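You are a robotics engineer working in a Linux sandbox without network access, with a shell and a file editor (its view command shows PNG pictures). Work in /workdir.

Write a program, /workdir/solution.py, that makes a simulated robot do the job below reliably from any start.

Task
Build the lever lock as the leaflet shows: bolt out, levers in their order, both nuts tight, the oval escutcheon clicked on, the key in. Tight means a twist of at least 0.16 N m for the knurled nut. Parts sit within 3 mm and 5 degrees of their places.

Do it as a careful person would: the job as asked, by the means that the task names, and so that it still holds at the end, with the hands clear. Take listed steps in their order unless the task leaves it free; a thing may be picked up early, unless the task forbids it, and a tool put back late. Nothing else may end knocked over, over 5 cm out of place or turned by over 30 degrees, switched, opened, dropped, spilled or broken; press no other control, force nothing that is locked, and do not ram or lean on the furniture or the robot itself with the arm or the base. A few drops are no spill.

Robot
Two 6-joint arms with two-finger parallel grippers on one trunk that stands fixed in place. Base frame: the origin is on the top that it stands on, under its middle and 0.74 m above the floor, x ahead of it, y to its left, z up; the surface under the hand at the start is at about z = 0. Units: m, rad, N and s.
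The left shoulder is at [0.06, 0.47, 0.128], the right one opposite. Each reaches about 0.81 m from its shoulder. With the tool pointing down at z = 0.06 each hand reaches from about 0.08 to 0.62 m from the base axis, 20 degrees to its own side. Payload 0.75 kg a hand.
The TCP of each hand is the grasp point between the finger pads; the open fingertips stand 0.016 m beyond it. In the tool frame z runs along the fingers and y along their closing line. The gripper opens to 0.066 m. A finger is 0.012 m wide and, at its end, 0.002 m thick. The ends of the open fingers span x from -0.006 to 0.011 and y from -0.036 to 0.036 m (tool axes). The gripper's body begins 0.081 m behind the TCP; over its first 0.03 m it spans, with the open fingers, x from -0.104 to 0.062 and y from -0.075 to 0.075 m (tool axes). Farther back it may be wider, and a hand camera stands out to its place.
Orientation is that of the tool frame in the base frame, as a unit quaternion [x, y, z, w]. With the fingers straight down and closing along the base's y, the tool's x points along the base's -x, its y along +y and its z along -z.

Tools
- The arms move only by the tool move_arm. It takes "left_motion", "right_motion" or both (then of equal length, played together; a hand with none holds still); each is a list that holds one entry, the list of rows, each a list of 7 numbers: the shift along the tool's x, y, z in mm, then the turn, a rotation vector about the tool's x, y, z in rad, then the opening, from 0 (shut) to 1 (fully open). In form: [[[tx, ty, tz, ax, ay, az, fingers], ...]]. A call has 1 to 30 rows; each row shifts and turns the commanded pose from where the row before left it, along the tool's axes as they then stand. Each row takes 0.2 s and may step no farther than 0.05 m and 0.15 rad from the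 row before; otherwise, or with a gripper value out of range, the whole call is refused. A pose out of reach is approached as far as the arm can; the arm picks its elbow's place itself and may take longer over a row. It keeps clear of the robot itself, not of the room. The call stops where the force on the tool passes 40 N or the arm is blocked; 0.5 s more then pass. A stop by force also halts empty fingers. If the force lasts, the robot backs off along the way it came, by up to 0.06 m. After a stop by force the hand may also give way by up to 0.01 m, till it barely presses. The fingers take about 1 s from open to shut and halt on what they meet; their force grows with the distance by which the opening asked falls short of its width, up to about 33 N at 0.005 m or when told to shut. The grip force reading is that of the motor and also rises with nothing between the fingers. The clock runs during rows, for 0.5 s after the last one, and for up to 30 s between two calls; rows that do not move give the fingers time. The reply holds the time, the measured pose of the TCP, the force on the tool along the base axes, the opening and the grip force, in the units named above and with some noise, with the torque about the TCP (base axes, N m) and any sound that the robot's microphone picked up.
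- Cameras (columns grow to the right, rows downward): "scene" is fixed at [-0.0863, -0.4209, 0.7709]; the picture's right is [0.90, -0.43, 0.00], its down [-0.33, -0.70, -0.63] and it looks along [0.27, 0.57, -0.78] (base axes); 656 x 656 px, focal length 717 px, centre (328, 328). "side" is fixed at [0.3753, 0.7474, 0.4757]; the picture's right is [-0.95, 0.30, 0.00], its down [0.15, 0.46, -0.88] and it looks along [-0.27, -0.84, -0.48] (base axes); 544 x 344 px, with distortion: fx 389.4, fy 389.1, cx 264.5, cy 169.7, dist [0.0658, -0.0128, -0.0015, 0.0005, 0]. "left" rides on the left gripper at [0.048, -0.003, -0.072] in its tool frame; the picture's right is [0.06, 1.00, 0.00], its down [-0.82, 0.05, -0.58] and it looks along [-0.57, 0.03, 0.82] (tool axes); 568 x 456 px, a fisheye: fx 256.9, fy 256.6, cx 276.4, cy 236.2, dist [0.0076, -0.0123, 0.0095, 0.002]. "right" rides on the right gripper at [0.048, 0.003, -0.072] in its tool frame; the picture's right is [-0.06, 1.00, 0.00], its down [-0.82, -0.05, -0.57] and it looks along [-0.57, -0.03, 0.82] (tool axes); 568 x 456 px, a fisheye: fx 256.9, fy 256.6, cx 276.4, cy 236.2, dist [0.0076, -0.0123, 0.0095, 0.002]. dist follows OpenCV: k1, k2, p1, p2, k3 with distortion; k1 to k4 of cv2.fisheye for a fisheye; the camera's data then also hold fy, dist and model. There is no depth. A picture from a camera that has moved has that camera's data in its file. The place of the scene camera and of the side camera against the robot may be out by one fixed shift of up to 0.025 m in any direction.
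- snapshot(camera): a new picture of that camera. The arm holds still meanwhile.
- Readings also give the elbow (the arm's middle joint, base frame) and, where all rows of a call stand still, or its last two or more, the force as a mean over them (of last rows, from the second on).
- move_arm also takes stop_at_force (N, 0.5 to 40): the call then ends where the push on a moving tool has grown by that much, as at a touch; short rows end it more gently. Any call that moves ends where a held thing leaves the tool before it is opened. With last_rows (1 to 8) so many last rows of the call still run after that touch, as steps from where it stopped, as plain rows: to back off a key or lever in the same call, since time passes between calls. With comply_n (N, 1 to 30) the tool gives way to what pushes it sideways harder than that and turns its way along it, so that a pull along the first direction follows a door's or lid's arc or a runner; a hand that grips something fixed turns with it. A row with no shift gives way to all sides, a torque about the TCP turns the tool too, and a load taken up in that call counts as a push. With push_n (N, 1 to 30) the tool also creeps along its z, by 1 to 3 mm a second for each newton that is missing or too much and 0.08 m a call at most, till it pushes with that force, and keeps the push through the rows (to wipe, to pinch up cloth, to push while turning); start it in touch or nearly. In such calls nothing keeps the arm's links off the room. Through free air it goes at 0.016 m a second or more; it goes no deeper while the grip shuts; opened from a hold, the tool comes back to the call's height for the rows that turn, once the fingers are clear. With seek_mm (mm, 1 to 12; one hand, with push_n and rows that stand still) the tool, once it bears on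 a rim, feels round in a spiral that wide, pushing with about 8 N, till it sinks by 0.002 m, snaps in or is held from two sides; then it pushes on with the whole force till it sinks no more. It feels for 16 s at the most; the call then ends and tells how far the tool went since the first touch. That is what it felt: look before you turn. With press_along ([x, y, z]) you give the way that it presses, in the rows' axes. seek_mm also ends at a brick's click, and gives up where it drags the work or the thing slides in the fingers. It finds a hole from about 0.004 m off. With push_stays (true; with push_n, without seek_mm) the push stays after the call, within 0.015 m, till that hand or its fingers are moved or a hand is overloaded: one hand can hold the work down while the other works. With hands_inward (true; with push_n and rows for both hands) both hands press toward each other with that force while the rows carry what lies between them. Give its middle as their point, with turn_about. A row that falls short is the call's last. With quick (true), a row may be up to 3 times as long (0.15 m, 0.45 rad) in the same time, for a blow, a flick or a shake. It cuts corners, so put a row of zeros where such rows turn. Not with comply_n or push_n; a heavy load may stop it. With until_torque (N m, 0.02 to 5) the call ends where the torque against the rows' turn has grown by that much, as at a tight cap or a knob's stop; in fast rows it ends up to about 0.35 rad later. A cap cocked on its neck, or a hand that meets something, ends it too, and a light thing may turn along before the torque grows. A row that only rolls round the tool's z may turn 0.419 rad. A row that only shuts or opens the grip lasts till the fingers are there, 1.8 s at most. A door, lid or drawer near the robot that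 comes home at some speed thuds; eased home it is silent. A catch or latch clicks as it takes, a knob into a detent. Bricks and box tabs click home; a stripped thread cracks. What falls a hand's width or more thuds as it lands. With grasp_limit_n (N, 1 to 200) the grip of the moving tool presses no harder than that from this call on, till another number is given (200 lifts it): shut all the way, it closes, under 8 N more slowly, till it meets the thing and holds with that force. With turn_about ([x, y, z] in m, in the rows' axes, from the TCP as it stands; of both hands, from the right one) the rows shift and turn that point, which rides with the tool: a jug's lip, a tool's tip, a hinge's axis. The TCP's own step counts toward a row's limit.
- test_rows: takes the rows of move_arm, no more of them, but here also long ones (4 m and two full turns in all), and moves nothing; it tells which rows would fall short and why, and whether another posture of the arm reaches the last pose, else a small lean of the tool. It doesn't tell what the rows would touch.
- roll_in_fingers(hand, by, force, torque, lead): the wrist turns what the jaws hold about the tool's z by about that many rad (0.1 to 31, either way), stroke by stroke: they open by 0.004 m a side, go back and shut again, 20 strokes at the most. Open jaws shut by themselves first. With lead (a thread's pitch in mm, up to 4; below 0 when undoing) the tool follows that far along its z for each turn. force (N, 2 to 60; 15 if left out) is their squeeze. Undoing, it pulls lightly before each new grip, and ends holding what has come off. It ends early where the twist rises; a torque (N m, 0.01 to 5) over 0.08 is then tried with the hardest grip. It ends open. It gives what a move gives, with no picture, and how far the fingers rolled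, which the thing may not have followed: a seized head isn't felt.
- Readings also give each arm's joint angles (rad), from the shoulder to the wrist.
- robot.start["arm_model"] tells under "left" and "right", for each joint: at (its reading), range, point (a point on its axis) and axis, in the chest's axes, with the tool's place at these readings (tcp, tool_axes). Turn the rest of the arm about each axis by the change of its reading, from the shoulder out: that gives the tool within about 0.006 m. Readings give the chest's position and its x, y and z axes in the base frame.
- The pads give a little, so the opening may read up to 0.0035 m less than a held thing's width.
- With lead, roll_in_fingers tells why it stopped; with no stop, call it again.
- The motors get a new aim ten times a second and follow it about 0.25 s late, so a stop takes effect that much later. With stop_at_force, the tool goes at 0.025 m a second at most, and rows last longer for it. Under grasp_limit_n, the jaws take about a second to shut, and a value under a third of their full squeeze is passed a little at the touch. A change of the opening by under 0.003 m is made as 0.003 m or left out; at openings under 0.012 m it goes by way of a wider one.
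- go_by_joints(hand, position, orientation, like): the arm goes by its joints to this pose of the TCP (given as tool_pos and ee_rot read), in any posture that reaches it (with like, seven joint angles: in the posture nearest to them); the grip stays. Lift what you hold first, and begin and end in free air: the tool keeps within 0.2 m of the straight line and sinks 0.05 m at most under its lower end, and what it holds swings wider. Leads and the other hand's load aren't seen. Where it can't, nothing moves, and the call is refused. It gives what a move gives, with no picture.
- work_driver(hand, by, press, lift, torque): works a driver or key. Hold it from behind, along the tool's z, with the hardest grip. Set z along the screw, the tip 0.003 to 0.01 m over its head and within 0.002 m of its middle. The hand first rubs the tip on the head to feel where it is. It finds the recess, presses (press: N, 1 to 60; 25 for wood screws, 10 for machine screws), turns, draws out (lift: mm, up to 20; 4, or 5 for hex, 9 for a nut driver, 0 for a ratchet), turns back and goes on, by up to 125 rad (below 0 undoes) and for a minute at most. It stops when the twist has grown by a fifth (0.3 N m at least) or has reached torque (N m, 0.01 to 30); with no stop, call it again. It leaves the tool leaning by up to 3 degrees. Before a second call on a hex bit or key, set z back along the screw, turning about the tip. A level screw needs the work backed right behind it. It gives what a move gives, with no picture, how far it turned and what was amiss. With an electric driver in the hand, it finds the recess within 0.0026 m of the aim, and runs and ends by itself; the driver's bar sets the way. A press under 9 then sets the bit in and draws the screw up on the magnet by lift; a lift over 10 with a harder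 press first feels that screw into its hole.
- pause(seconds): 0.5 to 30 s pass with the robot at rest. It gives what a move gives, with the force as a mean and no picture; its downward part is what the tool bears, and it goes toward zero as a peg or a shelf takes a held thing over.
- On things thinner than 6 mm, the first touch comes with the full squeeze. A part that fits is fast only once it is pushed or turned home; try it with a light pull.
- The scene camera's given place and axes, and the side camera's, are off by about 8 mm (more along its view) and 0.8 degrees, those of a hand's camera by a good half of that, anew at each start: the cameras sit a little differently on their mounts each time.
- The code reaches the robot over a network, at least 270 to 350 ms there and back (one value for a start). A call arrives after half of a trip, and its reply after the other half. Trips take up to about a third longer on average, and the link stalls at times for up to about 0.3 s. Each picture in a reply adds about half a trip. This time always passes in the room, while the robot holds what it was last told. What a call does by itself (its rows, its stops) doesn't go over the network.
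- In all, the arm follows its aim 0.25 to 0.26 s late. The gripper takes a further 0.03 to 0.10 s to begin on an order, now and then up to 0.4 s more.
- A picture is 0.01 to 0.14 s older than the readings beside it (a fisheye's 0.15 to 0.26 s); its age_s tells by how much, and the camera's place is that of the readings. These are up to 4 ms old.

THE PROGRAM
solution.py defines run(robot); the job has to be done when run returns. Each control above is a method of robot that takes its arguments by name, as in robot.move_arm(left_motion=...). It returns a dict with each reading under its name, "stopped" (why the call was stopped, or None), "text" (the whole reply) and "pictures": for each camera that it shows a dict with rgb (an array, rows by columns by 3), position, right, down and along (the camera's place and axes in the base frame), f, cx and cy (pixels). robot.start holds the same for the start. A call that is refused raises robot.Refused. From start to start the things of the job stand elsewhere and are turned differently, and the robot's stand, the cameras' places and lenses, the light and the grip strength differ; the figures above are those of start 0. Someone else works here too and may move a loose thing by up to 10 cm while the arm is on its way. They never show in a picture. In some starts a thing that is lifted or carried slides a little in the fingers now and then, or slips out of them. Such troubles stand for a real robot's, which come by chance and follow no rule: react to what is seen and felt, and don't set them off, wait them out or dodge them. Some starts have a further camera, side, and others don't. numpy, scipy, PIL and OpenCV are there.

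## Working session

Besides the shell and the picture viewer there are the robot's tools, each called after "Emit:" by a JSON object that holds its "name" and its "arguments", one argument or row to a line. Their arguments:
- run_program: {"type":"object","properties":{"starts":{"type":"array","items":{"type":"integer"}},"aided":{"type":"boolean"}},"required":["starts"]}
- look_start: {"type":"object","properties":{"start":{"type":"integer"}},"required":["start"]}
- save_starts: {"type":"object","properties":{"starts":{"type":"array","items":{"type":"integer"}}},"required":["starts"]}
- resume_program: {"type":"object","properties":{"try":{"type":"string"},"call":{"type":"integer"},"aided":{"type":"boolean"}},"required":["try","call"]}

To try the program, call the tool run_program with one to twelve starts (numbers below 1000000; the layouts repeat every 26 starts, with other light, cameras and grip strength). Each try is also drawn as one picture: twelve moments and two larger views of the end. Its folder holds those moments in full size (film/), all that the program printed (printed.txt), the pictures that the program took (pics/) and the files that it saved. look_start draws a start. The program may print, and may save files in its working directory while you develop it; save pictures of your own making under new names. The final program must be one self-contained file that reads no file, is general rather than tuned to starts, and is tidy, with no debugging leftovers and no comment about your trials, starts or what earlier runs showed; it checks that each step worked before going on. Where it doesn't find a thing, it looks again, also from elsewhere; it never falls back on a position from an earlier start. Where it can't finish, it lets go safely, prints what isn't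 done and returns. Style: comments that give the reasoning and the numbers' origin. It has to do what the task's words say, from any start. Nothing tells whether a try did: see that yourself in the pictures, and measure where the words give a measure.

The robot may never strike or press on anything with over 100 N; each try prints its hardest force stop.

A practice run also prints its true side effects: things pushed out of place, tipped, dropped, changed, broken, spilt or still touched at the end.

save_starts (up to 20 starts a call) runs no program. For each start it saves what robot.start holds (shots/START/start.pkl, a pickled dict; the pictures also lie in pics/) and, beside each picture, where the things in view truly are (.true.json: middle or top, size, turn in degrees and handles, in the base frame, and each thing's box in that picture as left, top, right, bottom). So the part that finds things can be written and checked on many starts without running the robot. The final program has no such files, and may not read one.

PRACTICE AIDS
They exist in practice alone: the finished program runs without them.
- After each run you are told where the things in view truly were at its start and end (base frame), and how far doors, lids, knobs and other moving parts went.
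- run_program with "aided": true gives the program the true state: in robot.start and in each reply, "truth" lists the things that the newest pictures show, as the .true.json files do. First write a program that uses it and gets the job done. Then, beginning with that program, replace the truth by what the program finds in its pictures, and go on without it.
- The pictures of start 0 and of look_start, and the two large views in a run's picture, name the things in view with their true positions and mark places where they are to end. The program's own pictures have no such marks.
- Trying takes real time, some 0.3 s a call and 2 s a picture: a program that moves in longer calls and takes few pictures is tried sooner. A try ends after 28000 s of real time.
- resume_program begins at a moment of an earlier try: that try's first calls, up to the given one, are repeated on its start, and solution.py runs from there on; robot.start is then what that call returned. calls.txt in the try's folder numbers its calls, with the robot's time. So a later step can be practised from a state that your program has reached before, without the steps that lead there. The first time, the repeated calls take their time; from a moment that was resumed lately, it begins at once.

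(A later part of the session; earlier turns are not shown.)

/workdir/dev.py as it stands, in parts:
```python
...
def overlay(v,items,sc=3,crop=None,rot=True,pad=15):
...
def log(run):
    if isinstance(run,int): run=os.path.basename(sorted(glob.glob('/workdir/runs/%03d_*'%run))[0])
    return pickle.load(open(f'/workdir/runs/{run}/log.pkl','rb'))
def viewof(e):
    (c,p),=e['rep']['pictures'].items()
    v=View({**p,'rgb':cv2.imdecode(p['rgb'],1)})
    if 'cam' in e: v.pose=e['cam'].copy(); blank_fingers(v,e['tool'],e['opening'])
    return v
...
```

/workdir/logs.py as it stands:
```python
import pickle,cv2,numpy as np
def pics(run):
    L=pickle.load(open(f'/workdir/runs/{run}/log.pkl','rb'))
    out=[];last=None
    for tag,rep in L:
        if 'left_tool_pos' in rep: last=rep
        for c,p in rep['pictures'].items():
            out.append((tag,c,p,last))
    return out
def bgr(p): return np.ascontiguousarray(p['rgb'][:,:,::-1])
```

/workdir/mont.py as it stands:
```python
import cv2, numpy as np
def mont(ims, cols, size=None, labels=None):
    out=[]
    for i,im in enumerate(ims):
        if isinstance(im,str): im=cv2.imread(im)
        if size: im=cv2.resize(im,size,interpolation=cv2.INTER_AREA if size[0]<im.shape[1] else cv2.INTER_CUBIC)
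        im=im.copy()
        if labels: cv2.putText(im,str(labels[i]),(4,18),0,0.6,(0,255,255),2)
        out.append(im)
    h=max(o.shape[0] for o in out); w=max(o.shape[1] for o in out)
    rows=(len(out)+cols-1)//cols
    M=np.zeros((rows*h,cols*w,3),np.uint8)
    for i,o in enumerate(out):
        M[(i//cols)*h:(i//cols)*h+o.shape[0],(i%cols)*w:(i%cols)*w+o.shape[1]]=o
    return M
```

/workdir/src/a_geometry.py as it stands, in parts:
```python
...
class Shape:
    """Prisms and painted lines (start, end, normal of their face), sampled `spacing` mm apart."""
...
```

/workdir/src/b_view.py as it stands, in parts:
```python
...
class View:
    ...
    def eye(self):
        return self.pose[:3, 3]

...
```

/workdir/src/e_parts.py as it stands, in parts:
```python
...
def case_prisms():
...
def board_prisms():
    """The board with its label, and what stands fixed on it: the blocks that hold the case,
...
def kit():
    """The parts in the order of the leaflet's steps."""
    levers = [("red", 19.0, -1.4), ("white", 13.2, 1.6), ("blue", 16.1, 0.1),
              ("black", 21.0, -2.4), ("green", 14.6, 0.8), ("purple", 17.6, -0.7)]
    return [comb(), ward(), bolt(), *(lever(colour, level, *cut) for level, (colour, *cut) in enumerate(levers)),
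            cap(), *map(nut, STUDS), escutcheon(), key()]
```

```bash
cd /workdir; cut -c1-190 runs/012_start9/notes.txt | head -120
```

```text
[1] move 85.0 miss [-0.8 -0.8  0.2] 0.33deg F [0.7, -0.8, -0.1] open 66.0
[2] move 278.8 miss [ 1.8 -0.1 -4.1] 0.95deg F [1.0, -1.5, -0.8] open 66.0
[3]   world 0.82 n905 jump [ 4.02 -3.38 -1.49 -1.57 -3.51  5.09]
[3] ===== spring comb
[3] take 8.769222515843376 [  -5.75    0.     29.   -180.      0.      0.  ] 60
[5] move 183.2 miss [-1.11 -1.36 -1.11] 0.39deg F [0.9, -1.8, -0.6] open 60.1
[6]   world 0.51 n660 jump [-0.46 -0.45  1.21  0.19  0.57  0.27]
[6]   spring comb 0.71 n103 d [-2.43 -2.08  0.94 -0.08  0.6  -0.56] seat [ 75.45 102.81  -2.56  -0.35   0.52  52.44] | err [ 0.3 -3.1  0.9] yaw -0.6 tilt 0.6/0
[7] move 31.8 miss [ 0.25 -0.89  0.9 ] 0.33deg F [1.5, -1.0, 0.4] open 60.1
[8] move 1.3 miss [-1.22  0.84 -1.42] 0.26deg F [0.8, -0.6, -0.8] open 60.1
[9] move 2.1 miss [0.26 1.   0.06] 0.07deg F [0.7, -0.1, 0.8] open 60.1
[10] move 1.0 miss [-0.09 -0.33  0.17] 0.18deg F [-0.1, 0.2, -1.1] open 60.1
[11] move 10.2 miss [ 0.37 -0.88  1.09] 0.11deg F [0.4, -0.6, -0.6] open 60.1
[12] move 1.4 miss [1.65 0.05 0.89] 0.22deg F [0.7, -0.4, 0.5] open 60.1
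[13] move 1.9 miss [-1.84  1.62 -1.31] 0.38deg F [0.0, 0.7, 0.7] open 60.1
[14] move 2.8 miss [-0.22 -0.4  -0.98] 0.13deg F [-1.2, 0.0, -0.3] open 60.1
[15] move 1.1 miss [-0.28  0.21 -0.67] 0.19deg F [0.3, -0.8, 0.1] open 60.1
[16] grip 0 -> 42.9 33.0
[17] move 20.5 miss [-1.04  0.14 -2.21] 0.37deg F [-0.3, 0.8, -1.5] open 42.9
[18]   world 0.59 n526 jump [ 0.17 -0.72  0.48  0.22  0.18  0.18]
[18]   spring comb 0.89 n85 d [-0.15  0.71  0.63  0.06  2.39 -0.05] seat [ 73.32 103.66  15.83  -1.01   3.04  52.47] | err [-0.6 -2.   1.3] yaw -0.5 tilt 3.1/0
[19] move 126.3 miss [2.08 0.48 1.21] 0.64deg F [-0.8, 1.0, -0.6] open 42.9
[20]   world 0.75 n481 jump [ 2.17  0.2  -0.72 -0.11  0.3  -0.21]
[20]   spring comb 0.67 n85 d [-0.1  -0.36  0.21 -0.14  1.35  0.1 ] seat [ 4.49  0.04 27.35  0.02  0.54  0.57] | err [0.3 0.  2.9] yaw 0.6 tilt 0.5/4
[21] move 8.8 miss [ 0.46 -0.15  0.5 ] 0.20deg F [-0.1, 0.6, 0.0] open 42.9
[22] move 0.7 miss [-0.1  -0.9   0.73] 0.18deg F [1.0, -0.2, -0.4] open 42.9
[23] move 1.2 miss [-0.1  -0.02 -0.77] 0.16deg F [0.9, 0.1, 0.1] open 42.9
[24] move 0.8 miss [ 0.08 -0.32 -0.27] 0.21deg F [1.8, -1.2, 0.0] open 42.9
[25] move 0.4 miss [-0.71  0.75 -0.07] 0.27deg F [-0.6, 0.1, -1.8] open 42.9
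[26]   world 0.75 n466 jump [ 0.12  0.06  0.29  0.01  0.02 -0.07]
[26]   spring comb 0.66 n84 d [ 0.07 -0.13  0.16  0.28  0.11 -0.04] seat [-0.57  0.64 19.78  0.47  0.27 -0.08] | err [ 0.2 -0.4  3.3] yaw -0.1 tilt 0.5/4
[27] move 0.6 miss [ 0.68  0.85 -1.47] 0.26deg F [1.6, -1.0, -0.6] open 42.9
[28] move 1.8 miss [ 0.5  -0.53  0.28] 0.36deg F [1.0, -1.4, -0.3] open 42.9
[29] move 0.8 miss [0.26 0.11 0.38] 0.23deg F [0.2, -0.5, -1.6] open 42.9
[30] move 0.5 miss [0.38 0.12 0.78] 0.20deg F [-1.1, 0.2, -0.8] open 42.9
[31] move 0.9 miss [-1.02 -0.68  0.06] 0.34deg F [0.8, -1.5, -0.6] open 42.9
[32]   world 0.73 n478 jump [-0.36  0.07 -0.02  0.01 -0.07 -0.06]
[32]   spring comb 0.72 n85 d [ 0.16  0.05  0.43  0.   -2.16 -0.2 ] seat [-1.34 -0.78 20.46 -0.23 -1.91  0.03] | err [0.1 0.3 3. ] yaw 0.0 tilt 1.9/4
[33] move 2.4 miss [-1.21  1.19  0.09] 0.36deg F [-1.6, 2.6, -0.5] open 42.9
[34] move 1.7 miss [ 0.43 -0.52 -0.48] 0.21deg F [0.4, 0.0, -1.4] open 42.9
[35] move 0.8 miss [-0.18 -0.02 -1.69] 0.17deg F [1.2, -1.9, -0.3] open 42.9
[36] move 1.7 miss [-0.4   0.82 -0.18] 0.25deg F [0.1, -0.8, -1.0] open 42.9
[37] move 0.9 miss [0.07 0.39 0.12] 0.16deg F [1.2, -1.2, -1.5] open 42.9
[38]   world 0.74 n465 jump [ 0.39 -0.03  0.03 -0.04  0.07  0.03]
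[38]   spring comb 0.76 n82 d [-0.04 -0.18  0.05 -0.45  0.3   0.18] seat [ 0.41  0.22 20.15 -0.51  0.3   0.29] | err [ 0.2 -0.7  3.7] yaw 0.3 tilt 0.6/2
[39] move 6.2 miss [-0.16  0.84  0.64] 0.16deg F [-0.5, 1.1, -1.6] open 42.9
[40]   world 0.72 n451 jump [-0.21  0.13  0.04 -0.02 -0.03 -0.02]
[40]   spring comb 0.78 n84 d [-0.98  0.3  -0.01  0.33  2.89 -0.18] seat [-1.31  0.94 14.58  0.22  2.82 -0.24] | err [-0.1 -0.1  3.1] yaw -0.2 tilt 2.8/2
[41] move 6.1 miss [-0.67  0.73 -0.01] 0.14deg F [-0.4, 0.3, -1.5] open 42.9
[42]   world 0.72 n444 jump [ 0.29 -0.21 -0.18  0.03  0.03 -0.01]
[42]   spring comb 0.80 n83 d [ 1.57 -0.55  0.49 -0.33 -4.38  0.33] seat [ 1.19  0.36  9.5  -0.35 -4.42  0.21] | err [ 0.2 -0.6  4. ] yaw 0.2 tilt 4.4/5
[43] grip 47 -> 46.9 0.1
[44] move 35.0 miss [-0.77  0.37 -0.39] 0.22deg F [1.2, -1.4, 0.9] open 46.9
[45]   world 0.77 n561 jump [ 0.15  0.35 -0.01 -0.06  0.09  0.01]
[45]   spring comb 0.67 n102 d [ 0.41 -0.36  0.28 -0.12  0.15  0.26] seat [ 0.41 -0.36  0.28 -0.12  0.15  0.26] | err [ 0.2 -0.3  0.8] yaw -0.7 tilt 0.2/0
[45] ===== ward block
[45] take 7.595396518189858 [  7.15  -0.    23.     0.   180.     0.  ] 64
[46] move 244.5 miss [ 1.36 -0.78  2.45] 1.25deg F [0.6, -1.2, 0.1] open 63.7
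[47]   world 0.41 n124 jump [-1.4   2.65 -1.   -0.31 -0.07 -0.19]
[47]   ward block 0.89 n160 d [-3.   -1.4   0.67 -0.22 -0.56 -0.14] seat [-91.98 158.26  -3.33   0.88  -0.36 178.86] | err [3.1 1.3 0.7] yaw -0.1 tilt 0.6/0
[48] move 38.2 miss [-1.18  1.63 -0.11] 0.25deg F [-0.2, 1.1, -0.7] open 63.7
[49] move 2.0 miss [ 0.55 -0.66 -1.09] 0.22deg F [0.5, -0.3, -1.2] open 63.7
[50] move 1.4 miss [ 0.46 -0.51  0.82] 0.39deg F [1.2, -1.3, -0.3] open 63.7
[51] move 1.1 miss [-0.42  0.64 -0.06] 0.44deg F [0.9, 0.2, -0.8] open 63.7
[52] move 10.0 miss [-1.3  -0.64  0.41] 0.24deg F [0.3, -0.7, -1.9] open 63.7
[53] move 1.5 miss [ 0.14 -0.44 -0.28] 0.21deg F [0.1, -1.4, -0.6] open 63.7
[54] move 0.5 miss [0.81 0.02 1.18] 0.40deg F [-1.0, 0.7, -0.4] open 63.7
[55] move 1.4 miss [ 0.09 -0.06 -0.57] 0.20deg F [-0.5, -1.1, -0.6] open 63.7
[56] move 0.6 miss [ 0.59 -0.17  0.87] 0.37deg F [0.2, -0.8, 1.2] open 63.7
[57] grip 0 -> 47.2 32.6
[58] move 19.1 miss [-1.92  0.29 -1.15] 0.38deg F [0.2, -0.9, -1.9] open 47.2
[59]   world 0.47 n84 jump [-0.2   0.18 -0.37 -0.   -0.02 -0.07]
[59]   ward block 0.80 n137 d [-0.24  0.11 -0.01 -0.63  0.26 -0.14] seat [-94.79 158.42  14.96   0.94  -1.98 178.36] | err [3.3 1.4 1. ] yaw -0.6 tilt 1.4/1
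[61] move 191.8 miss [ 0.6   1.93 -3.72] 0.98deg F [-0.2, 0.5, -2.0] open 47.2
[62]   world 0.69 n552 jump [ 0.47 -0.45  0.71  0.02  0.45 -0.02]
[62]   ward block 0.87 n137 d [-0.14  0.18  0.15  1.17  0.2   0.48] seat [-0.27  1.95 18.79  1.99  0.83  0.97] | err [-0.2 -0.2  0.7] yaw -0.0 tilt 2.2/2
[63] move 1.4 miss [-0.8   0.35 -3.74] 0.74deg F [0.2, -0.5, -1.2] open 47.2
[64] move 3.8 miss [ 0.35 -0.01 -0.88] 0.14deg F [1.4, -1.9, -0.8] open 47.2
[65] move 0.9 miss [-0.11  0.2  -0.07] 0.15deg F [1.9, -1.5, -2.2] open 47.2
[66]   world 0.72 n541 jump [-0.01  0.06 -0.2   0.05  0.14  0.04]
[66]   ward block 0.87 n137 d [ 0.    0.04 -0.01  0.26  0.02  0.1 ] seat [-0.15  0.35 18.14  0.34  0.13 -0.02] | err [-0.1 -0.7  1.1] yaw -0.0 tilt 0.4/0
[67] move 6.1 miss [-0.21  0.12  1.52] 0.06deg F [-0.8, 1.0, -1.0] open 47.2
[68]   world 0.72 n538 jump [-0.08  0.2   0.07 -0.    0.07  0.03]
[68]   ward block 0.87 n137 d [-0.06 -0.    0.1   0.15  0.07  0.05] seat [-0.2   0.33 13.55  0.15  0.1  -0.02] | err [-0.2 -0.7  1.5] yaw -0.0 tilt 0.2/0
[69] move 7.6 miss [-0.21 -0.03  2.14] 0.23deg F [-0.6, 0.6, -0.6] open 47.2
[70]   world 0.72 n534 jump [-0.06  0.14 -0.24  0.01  0.03  0.03]
[70]   ward block 0.89 n137 d [-0.01  0.04 -0.01 -0.05 -0.03 -0.03] seat [-0.15  0.06  8.37 -0.28 -0.05 -0.05] | err [-0.2  0.1  1.4] yaw -0.0 tilt 0.3/1
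[71] move 8.4 miss [-0.75  0.36  1.59] 0.21deg F [-0.5, 1.2, -2.6] open 47.2
[72]   world 0.70 n532 jump [-0.03 -0.06  0.    0.03  0.04 -0.01]
[72]   ward block 0.85 n135 d [-0.31  0.1   0.42  0.5   0.41  0.29] seat [-0.98  0.32  2.    0.33  0.29  0.29] | err [-0.9 -0.7  2. ] yaw 0.3 tilt 0.4/1
[73] grip 51 -> 51.2 0.1
[74] move 35.0 miss [ 1.16 -0.14 -0.38] 0.22deg F [0.5, -1.4, -1.4] open 51.2
[75]   world 0.74 n606 jump [-0.13 -0.08 -0.09  0.04  0.   -0.04]
[75]   ward block 0.93 n160 d [-0.48  0.11  0.45 -0.03 -0.09  0.07] seat [-0.48  0.11  0.45 -0.03 -0.09  0.07] | err [-0.5  0.1  1.5] yaw 0.1 tilt 0.1/0
[75] ===== bolt
[75] take 8.409730136336549 [   0.    108.15   24.   -127.28  127.28    0.  ] 42
[76] move 147.2 miss [-0.57 -1.03  1.53] 0.35deg F [-1.0, 1.1, -1.1] open 42.2
[77]   world 0.59 n284 jump [-1.95 -2.92  0.72  0.22 -0.16 -0.02]
[77]   bolt 0.85 n172 d [ 0.49 -0.68  2.82 -0.95 -0.07  0.03] seat [  72.49 -150.33   -1.18   -0.95   -0.07    0.03] | err [ 0.4 -0.5  2. ] yaw 0.0 tilt 1.0/0
[78] move 34.8 miss [-0.49 -1.7   2.04] 0.35deg F [1.3, -0.4, -0.6] open 42.2
[79] move 2.7 miss [-0.06  0.48 -2.93] 0.28deg F [0.7, -2.3, 0.3] open 42.2
[80] move 3.0 miss [ 0.07  1.6  -1.27] 0.27deg F [0.5, -1.2, -0.5] open 42.2
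[81] move 2.0 miss [-0.49 -0.92  0.65] 0.31deg F [-0.8, 0.0, -0.2] open 42.2
[82] move 1.2 miss [-0.95  0.    0.04] 0.33deg F [-0.5, -1.7, -0.6] open 42.2
[83] move 10.1 miss [-0.64  0.   -0.1 ] 0.16deg F [-0.5, 0.4, -0.5] open 42.2
[84] move 0.6 miss [ 0.93 -1.05  1.43] 0.26deg F [0.6, 0.0, -0.2] open 42.2
[85] move 2.0 miss [-1.44  1.96 -1.01] 0.62deg F [-2.8, 1.8, -0.1] open 42.2
[86] move 2.6 miss [ 0.67 -1.27  0.22] 0.42deg F [0.1, 0.6, 0.7] open 42.2
[87] move 1.5 miss [-0.25  1.3   0.04] 0.40deg F [-1.0, 2.2, -0.6] open 42.2
[88] grip 0 -> 25.4 33.3
[89] move 19.9 miss [ 0.07  1.   -7.61] 0.67deg F [2.7, -4.1, -1.6] open 25.4
[90]   world 0.53 n120 jump [-1.31  0.04  0.6  -0.13 -0.2  -0.09]
[90]   bolt 0.77 n142 d [-0.18 -0.36  0.45  0.06  0.45  0.03] seat [  72.57 -149.28    9.99   -0.41    0.84    0.26] | err [0.5 1.5 1.6] yaw 0.3 tilt 0.9/0
[91] move 168.2 miss [0.9  0.98 1.99] 0.57deg F [0.4, -2.1, -3.1] open 25.4
[92]   world 0.80 n363 jump [ 1.03  1.69 -0.6   0.05  0.16  0.15]
[92]   bolt 0.69 n142 d [ 0.   -0.11  0.68 -0.12  0.21  0.02] seat [-1.06 -0.43 42.6  -0.82 -0.04 -0.17] | err [ 0.1 -0.6  2.9] yaw -0.2 tilt 0.8/1
[93] move 8.1 miss [-0.17 -0.37  2.39] 0.59deg F [0.9, -0.5, -2.2] open 25.4
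[94] move 2.4 miss [-1.73  0.55  0.52] 0.35deg F [-0.9, 1.0, -3.1] open 25.4
[95] move 1.9 miss [-0.2   0.53  0.1 ] 0.25deg F [0.7, -1.0, -1.7] open 25.4
[96] move 0.6 miss [-0.04 -0.4  -1.31] 0.13deg F [0.6, 0.2, -2.6] open 25.4
```

```bash
cd /workdir; cut -c1-170 runs/012_start9/notes.txt | tail -n +121 | grep -v " move " | head -90
```

```text
[98]   world 0.81 n356 jump [-0.51  0.28 -0.02  0.05 -0.01  0.02]
[98]   bolt 0.71 n141 d [ 0.06 -0.18  0.46 -0.19 -0.01  0.06] seat [ 0.94  0.1  33.29 -0.24 -0.13  0.35] | err [-0.4 -0.2  4.1] yaw 0.4 tilt 0.3/1
[104]   world 0.81 n360 jump [ 0.32 -0.2  -0.11  0.1   0.1  -0.05]
[104]   bolt 0.73 n142 d [-0.08  0.06 -0.33  0.1   0.03 -0.06] seat [-0.28 -0.87 33.23  0.03 -0.06 -0.12] | err [-0.2 -0.2  3.3] yaw -0.1 tilt 0.1/1
[110]   world 0.81 n362 jump [-0.02  0.07  0.13  0.04  0.03 -0.02]
[110]   bolt 0.72 n143 d [ 0.01  0.05 -0.26  0.23  0.06  0.02] seat [ 0.03 -1.08 33.24  0.04 -0.03  0.05] | err [-0.  -0.4  3.3] yaw 0.0 tilt 0.1/1
[112]   world 0.82 n359 jump [-0.03  0.16  0.05  0.03  0.01  0.04]
[112]   bolt 0.73 n142 d [ 0.01 -0.01  0.07 -0.08 -0.03  0.  ] seat [ 0.3  -1.   28.57 -0.42 -0.16 -0.09] | err [ 0.3 -0.3  3.2] yaw -0.1 tilt 0.4/1
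[114]   world 0.81 n375 jump [ 0.03 -0.27  0.09  0.06  0.04 -0.04]
[114]   bolt 0.73 n143 d [ 0.01  0.04 -0.18  0.12 -0.07 -0.01] seat [-0.36 -1.54 20.96  0.   -0.11  0.25] | err [0.4 0.1 3. ] yaw 0.2 tilt 0.1/1
[116]   world 0.81 n367 jump [ 0.23 -0.03 -0.12  0.03  0.07  0.02]
[116]   bolt 0.73 n143 d [ 0.05 -0.01 -0.02  0.04  0.02  0.04] seat [-0.31  0.22 14.71 -0.25 -0.05  0.09] | err [-0.4 -0.1  3.5] yaw 0.1 tilt 0.3/1
[118]   world 0.81 n373 jump [-0.02  0.01  0.21  0.02 -0.    0.05]
[118]   bolt 0.68 n142 d [-0.04 -0.14  0.55 -0.31  0.18  0.01] seat [-0.26 -0.34  8.1  -0.64  0.12  0.17] | err [-0.4 -0.6  3.5] yaw 0.2 tilt 0.6/1
[120]   world 0.80 n367 jump [-0.07  0.1  -0.05 -0.    0.02  0.  ]
[120]   bolt 0.71 n138 d [-0.07 -0.16  0.84 -0.64 -0.1  -0.05] seat [ 0.48 -1.07  4.41 -1.26 -0.24  0.12] | err [ 0.3 -0.2  3.3] yaw 0.1 tilt 1.3/1
[121] grip 29 -> 29.4 0.1
[123]   world 0.81 n438 jump [ 0.59  0.08 -0.26  0.05  0.13  0.05]
[123]   bolt 0.80 n172 d [ 0.35 -0.76  2.05 -1.03 -0.24 -0.07] seat [ 0.35 -0.76  2.05 -1.03 -0.24 -0.07] | err [0.4 0.1 2.1] yaw -0.1 tilt 1.1/0
[123] ===== red lever
[123] take 8.156342506866654 [  -2.5    59.15   14.2  -127.28  127.28    0.  ] 49.0
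[125]   world 0.64 n62 jump [-1.06  0.66  0.3  -0.16 -0.14 -0.06]
[125]   red lever 0.95 n199 d [ 0.49 -0.75  0.3  -0.33  0.06  0.06] seat [ 47.99 153.25   3.6   -0.33   0.06   0.06] | err [ 0.5 -0.7  0.2] yaw 0.1 tilt 0.3/0
[129] grip 0 -> 31.7 33.0
[131]   world 0.70 n51 jump [-0.3  -0.01  0.09  0.   -0.02 -0.07]
[131]   red lever 0.87 n181 d [-0.08 -0.49  0.23  0.28 -0.71 -0.51] seat [ 44.92 154.05  23.78   0.01  -0.05  -0.39] | err [ 0.6 -0.9  0.5] yaw -0.4 tilt 0.1/1
[133]   world 0.81 n428 jump [ 0.9  -0.04 -0.03  0.15  0.19  0.15]
[133]   red lever 0.84 n181 d [ 0.01  0.06 -0.02 -0.08  0.56  0.01] seat [ 2.18  0.16 33.83  0.11  0.13 -0.25] | err [-0.2 -0.8  1.6] yaw -0.2 tilt 0.2/1
[139]   world 0.81 n439 jump [ 0.06  0.05  0.09  0.03  0.07 -0.05]
[139]   red lever 0.78 n181 d [-0.   -0.06  0.02  0.55 -0.18 -0.02] seat [-0.97 -1.74 30.57  0.38 -0.21  0.09] | err [-0.5 -0.7  1.4] yaw 0.1 tilt 0.4/0
[145]   world 0.82 n429 jump [-0.04  0.01 -0.02  0.    0.04 -0.01]
[145]   red lever 0.79 n181 d [ 0.04  0.04 -0.1  -0.33  0.4   0.06] seat [-0.81  0.3  30.8  -0.27  0.57  0.19] | err [-0.4 -0.7  1.4] yaw 0.2 tilt 0.6/1
[151]   world 0.81 n422 jump [-0.   -0.01  0.04  0.02  0.01  0.02]
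[151]   red lever 0.80 n181 d [ 0.01 -0.   -0.06  0.07 -0.21 -0.  ] seat [-0.4   0.34 30.57  0.07 -0.15  0.11] | err [ 0.  -0.7  1.3] yaw 0.1 tilt 0.2/0
[153]   world 0.80 n393 jump [-0.03 -0.06 -0.11  0.02  0.04 -0.01]
[153]   red lever 0.83 n181 d [ 0.04 -0.01 -0.01 -0.18  0.22  0.05] seat [ 0.59  0.22 25.05 -0.1   0.21 -0.01] | err [ 0.1 -0.8  0.7] yaw -0.0 tilt 0.2/1
[155]   world 0.80 n376 jump [-0.09  0.03  0.18 -0.01  0.01 -0.01]
[155]   red lever 0.81 n181 d [0.03 0.03 0.01 0.01 0.06 0.07] seat [ 0.41  0.19 19.88 -0.18 -0.04 -0.07] | err [-0.1 -0.8  1.5] yaw -0.1 tilt 0.2/0
[157]   world 0.80 n369 jump [0.15 0.07 0.21 0.02 0.02 0.05]
[157]   red lever 0.81 n178 d [ 0.    0.01 -0.01  0.03  0.16 -0.01] seat [ 0.46 -0.16 12.17  0.05  0.17  0.16] | err [-0.1 -0.2  0.9] yaw 0.2 tilt 0.2/0
[159]   world 0.79 n352 jump [ 0.05 -0.04 -0.22  0.01  0.05 -0.01]
[159]   red lever 0.81 n177 d [-0.03  0.05 -0.03 -0.19 -0.26 -0.06] seat [ 0.42 -0.07  7.11 -0.21 -0.31 -0.07] | err [-0.1 -0.1  0.7] yaw -0.1 tilt 0.4/0
[160] grip 36.0 -> 35.6 0.0
[162]   world 0.81 n547 jump [ 0.08 -0.14 -0.21  0.06  0.05  0.01]
[162]   red lever 0.81 n196 d [ 0.11 -0.19  0.77 -0.71  0.1  -0.16] seat [ 0.11 -0.19  0.77 -0.71  0.1  -0.16] | err [-0.3 -0.2  1.1] yaw -0.2 tilt 0.7/0
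[162] ===== white lever
[162] take 7.611165951612343 [   0.4    59.15   14.2  -127.28  127.28    0.  ] 43.2
[164]   world 0.52 n64 jump [-0.01  0.18  0.38 -0.05 -0.01 -0.05]
[164]   white lever 0.92 n190 d [ 1.91  1.63 -0.46 -0.47 -0.56 -0.2 ] seat [-100.49  155.63    0.44   -0.47   -0.56   -0.2 ] | err [ 2.   1.6 -0.7] yaw -0.2 tilt 0.7/0
[174] grip 0 -> 25.7 33.3
[176]   white lever 0.85 n172 d [-0.96 -0.29  0.17 -0.07 -1.19 -0.76] seat [-101.17  155.91   21.76   -0.64   -1.82   -0.45] | err [ 1.4  1.9 -0.4] yaw -0.4 tilt 1.9/0
[178]   world 0.81 n432 jump [0.43 0.08 0.03 0.15 0.13 0.14]
[178]   white lever 0.81 n171 d [ 0.03  0.03  0.05  0.08 -0.65  0.04] seat [-0.26  1.12 31.44  0.29 -0.42  0.07] | err [ 0.1 -0.9  1.7] yaw 0.1 tilt 0.5/2
[184]   world 0.82 n432 jump [ 0.    0.03 -0.19  0.06  0.08 -0.02]
[184]   white lever 0.78 n172 d [0.04 0.   0.03 0.03 0.13 0.04] seat [-0.15 -0.12 28.94 -0.15  0.11  0.08] | err [ 0.2 -0.1  1. ] yaw 0.1 tilt 0.2/3
[186]   world 0.82 n417 jump [-0.24 -0.1   0.06  0.01  0.01 -0.05]
[186]   white lever 0.77 n171 d [ 0.    0.01  0.   -0.16  0.47  0.08] seat [ 0.01 -0.27 24.22 -0.51  0.44  0.22] | err [-0.7 -0.3  1.1] yaw 0.2 tilt 0.7/2
[188]   world 0.81 n389 jump [ 0.22  0.02  0.18  0.02  0.05 -0.02]
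[188]   white lever 0.81 n168 d [ 0.21  0.06  4.94 -4.77  0.18  0.18] seat [ 0.48 -0.59 23.12 -5.01  0.26  0.25] | err [-0.2 -0.6  0.9] yaw 0.2 tilt 5.0/5
[189] grip 30.2 -> 30.0 0.2
[191]   world 0.83 n587 jump [ 0.1   0.05 -0.19  0.03  0.08 -0.01]
[191]   white lever 0.61 n186 d [ 0.14  0.08  0.74 -0.23 -0.26 -0.08] seat [ 0.14  0.08  0.74 -0.23 -0.26 -0.08] | err [-0.4 -0.9  0.7] yaw -0.1 tilt 0.4/0
[191] ===== blue lever
[191] take 7.585822315686206 [  -1.05   59.15   14.2  -127.28  127.28    0.  ] 46.1
[193]   world 0.60 n118 jump [-1.11  0.64 -0.18 -0.17 -0.12 -0.11]
[193]   blue lever 0.95 n194 d [ 2.39  0.92 -0.74 -0.03 -0.36 -0.  ] seat [-25.56 259.92  -2.24  -0.03  -0.36  -0.  ] | err [ 2.4  0.9 -0.8] yaw -0.0 tilt 0.4/0
[197] grip 0 -> 28.7 32.8
[199]   world 0.57 n84 jump [-0.19 -0.08 -0.04 -0.   -0.02 -0.  ]
[199]   blue lever 0.90 n177 d [ 0.13 -0.83  0.47 -0.16 -0.24 -0.47] seat [-27.44 258.24  17.9   -0.15  -0.4   -0.52] | err [ 2.7  0.3 -0.7] yaw 0.5 tilt 0.4/0
[201]   world 0.79 n412 jump [ 0.85  0.14 -0.26  0.13  0.22  0.08]
[201]   blue lever 0.77 n177 d [ 0.01  0.06 -0.1   0.14 -0.42 -0.03] seat [-0.08  1.27 27.48  0.77 -0.37 -0.1 ] | err [-0.1 -0.7  1.3] yaw -0.1 tilt 0.9/1
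[207]   world 0.81 n417 jump [-0.04  0.25  0.23 -0.03  0.04 -0.02]
[207]   blue lever 0.77 n177 d [ 0.   -0.01  0.07 -0.1  -0.14  0.03] seat [-0.01  0.2  25.31 -0.13 -0.07  0.06] | err [-0.1 -0.8  1.7] yaw 0.1 tilt 0.1/1
[209]   world 0.80 n407 jump [-0.17  0.08  0.05 -0.01  0.02 -0.03]
[209]   blue lever 0.84 n177 d [ 0.16 -0.03  0.84 -0.51  0.29  0.16] seat [-0.86 -0.35 20.55 -0.48  0.35  0.2 ] | err [ 0.  -0.3  1.8] yaw 0.2 tilt 0.6/1
[211]   world 0.79 n377 jump [ 0.35 -0.76 -0.14  0.14  0.09  0.02]
[211]   blue lever 0.83 n174 d [ 0.06  0.02 -0.05 -0.11 -0.09  0.1 ] seat [ 0.28 -0.18 14.33  0.01 -0.14  0.1 ] | err [ 0.2 -0.2  0.8] yaw 0.1 tilt 0.1/1
[213]   world 0.79 n375 jump [-0.21  0.5   0.21 -0.09 -0.05  0.  ]
[213]   blue lever 0.79 n174 d [-0.06  0.04 -0.1  -0.02  0.16 -0.14] seat [-0.5   0.28  9.77  0.14  0.18 -0.26] | err [-0.4 -0.7  1.3] yaw -0.3 tilt 0.2/1
[215]   world 0.79 n363 jump [-0.17  0.06  0.17 -0.03 -0.02 -0.03]
[215]   blue lever 0.75 n173 d [ 0.06  0.01 -0.17  0.12  0.21  0.05] seat [-0.24  0.47  4.57  0.19  0.26  0.12] | err [-0.3 -0.5  1.2] yaw 0.1 tilt 0.3/1
[216] grip 33.1 -> 32.7 0.1
[218]   world 0.80 n521 jump [ 0.62  0.11 -0.4   0.05  0.13  0.03]
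[218]   blue lever 0.71 n190 d [-0.1   0.42  0.78 -0.41  0.09 -0.2 ] seat [-0.1   0.42  0.78 -0.41  0.09 -0.2 ] | err [-0.1 -0.6  1.1] yaw -0.2 tilt 0.4/0
```

```bash
cd /workdir && cat >> dev.py <<'E'
KIT=kit(); WORLD=Shape(case_prisms()+board_prisms())
def show(e,sc=2,crop=None,world=False):
    v=viewof(e); items=[(KIT[i].shape,T) for i,T,s in e.get('fits',[])]
    if world or not items: items.append((WORLD,np.eye(4)))
    return overlay(v,items,sc,crop,pad=40)
E
cat > t.py <<'E'
from dev import *
L=log(12); S=[i for i,e in enumerate(L) if e['kind']=='snapshot']; print([(i+1,L[i]['tag'][:3]) for i in S])
ids=[6,18,38,42,47,66,77,S[21]+1,S[27]+1,S[28]+1,S[30]+1,S[-1]+1]
cv2.imwrite('v/a.png',mont([show(L[i-1],2,(144,40,424,270)) for i in ids],4,(480,394),ids))
E
python3 t.py
```

```text
[(3, ''), (6, 'spr'), (18, 'spr'), (20, 'spr'), (26, 'spr'), (32, 'spr'), (38, 'spr'), (40, 'spr'), (42, 'spr'), (45, 'spr'), (47, 'war'), (59, 'war'), (62, 'war'), (66, 'war'), (68, 'war'), (70, 'war'), (72, 'war'), (75, 'war'), (77, 'bol'), (90, 'bol'), (92, 'bol'), (98, 'bol'), (104, 'bol'), (110, 'bol'), (112, 'bol'), (114, 'bol'), (116, 'bol'), (118, 'bol'), (120, 'bol'), (123, 'bol'), (125, 'red'), (131, 'red'), (133, 'red'), (139, 'red'), (145, 'red'), (151, 'red'), (153, 'red'), (155, 'red'), (157, 'red'), (159, 'red'), (162, 'red'), (164, 'whi'), (176, 'whi'), (178, 'whi'), (184, 'whi'), (186, 'whi'), (188, 'whi'), (191, 'whi'), (193, 'blu'), (199, 'blu'), (201, 'blu'), (207, 'blu'), (209, 'blu'), (211, 'blu'), (213, 'blu'), (215, 'blu'), (218, 'blu')]
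```

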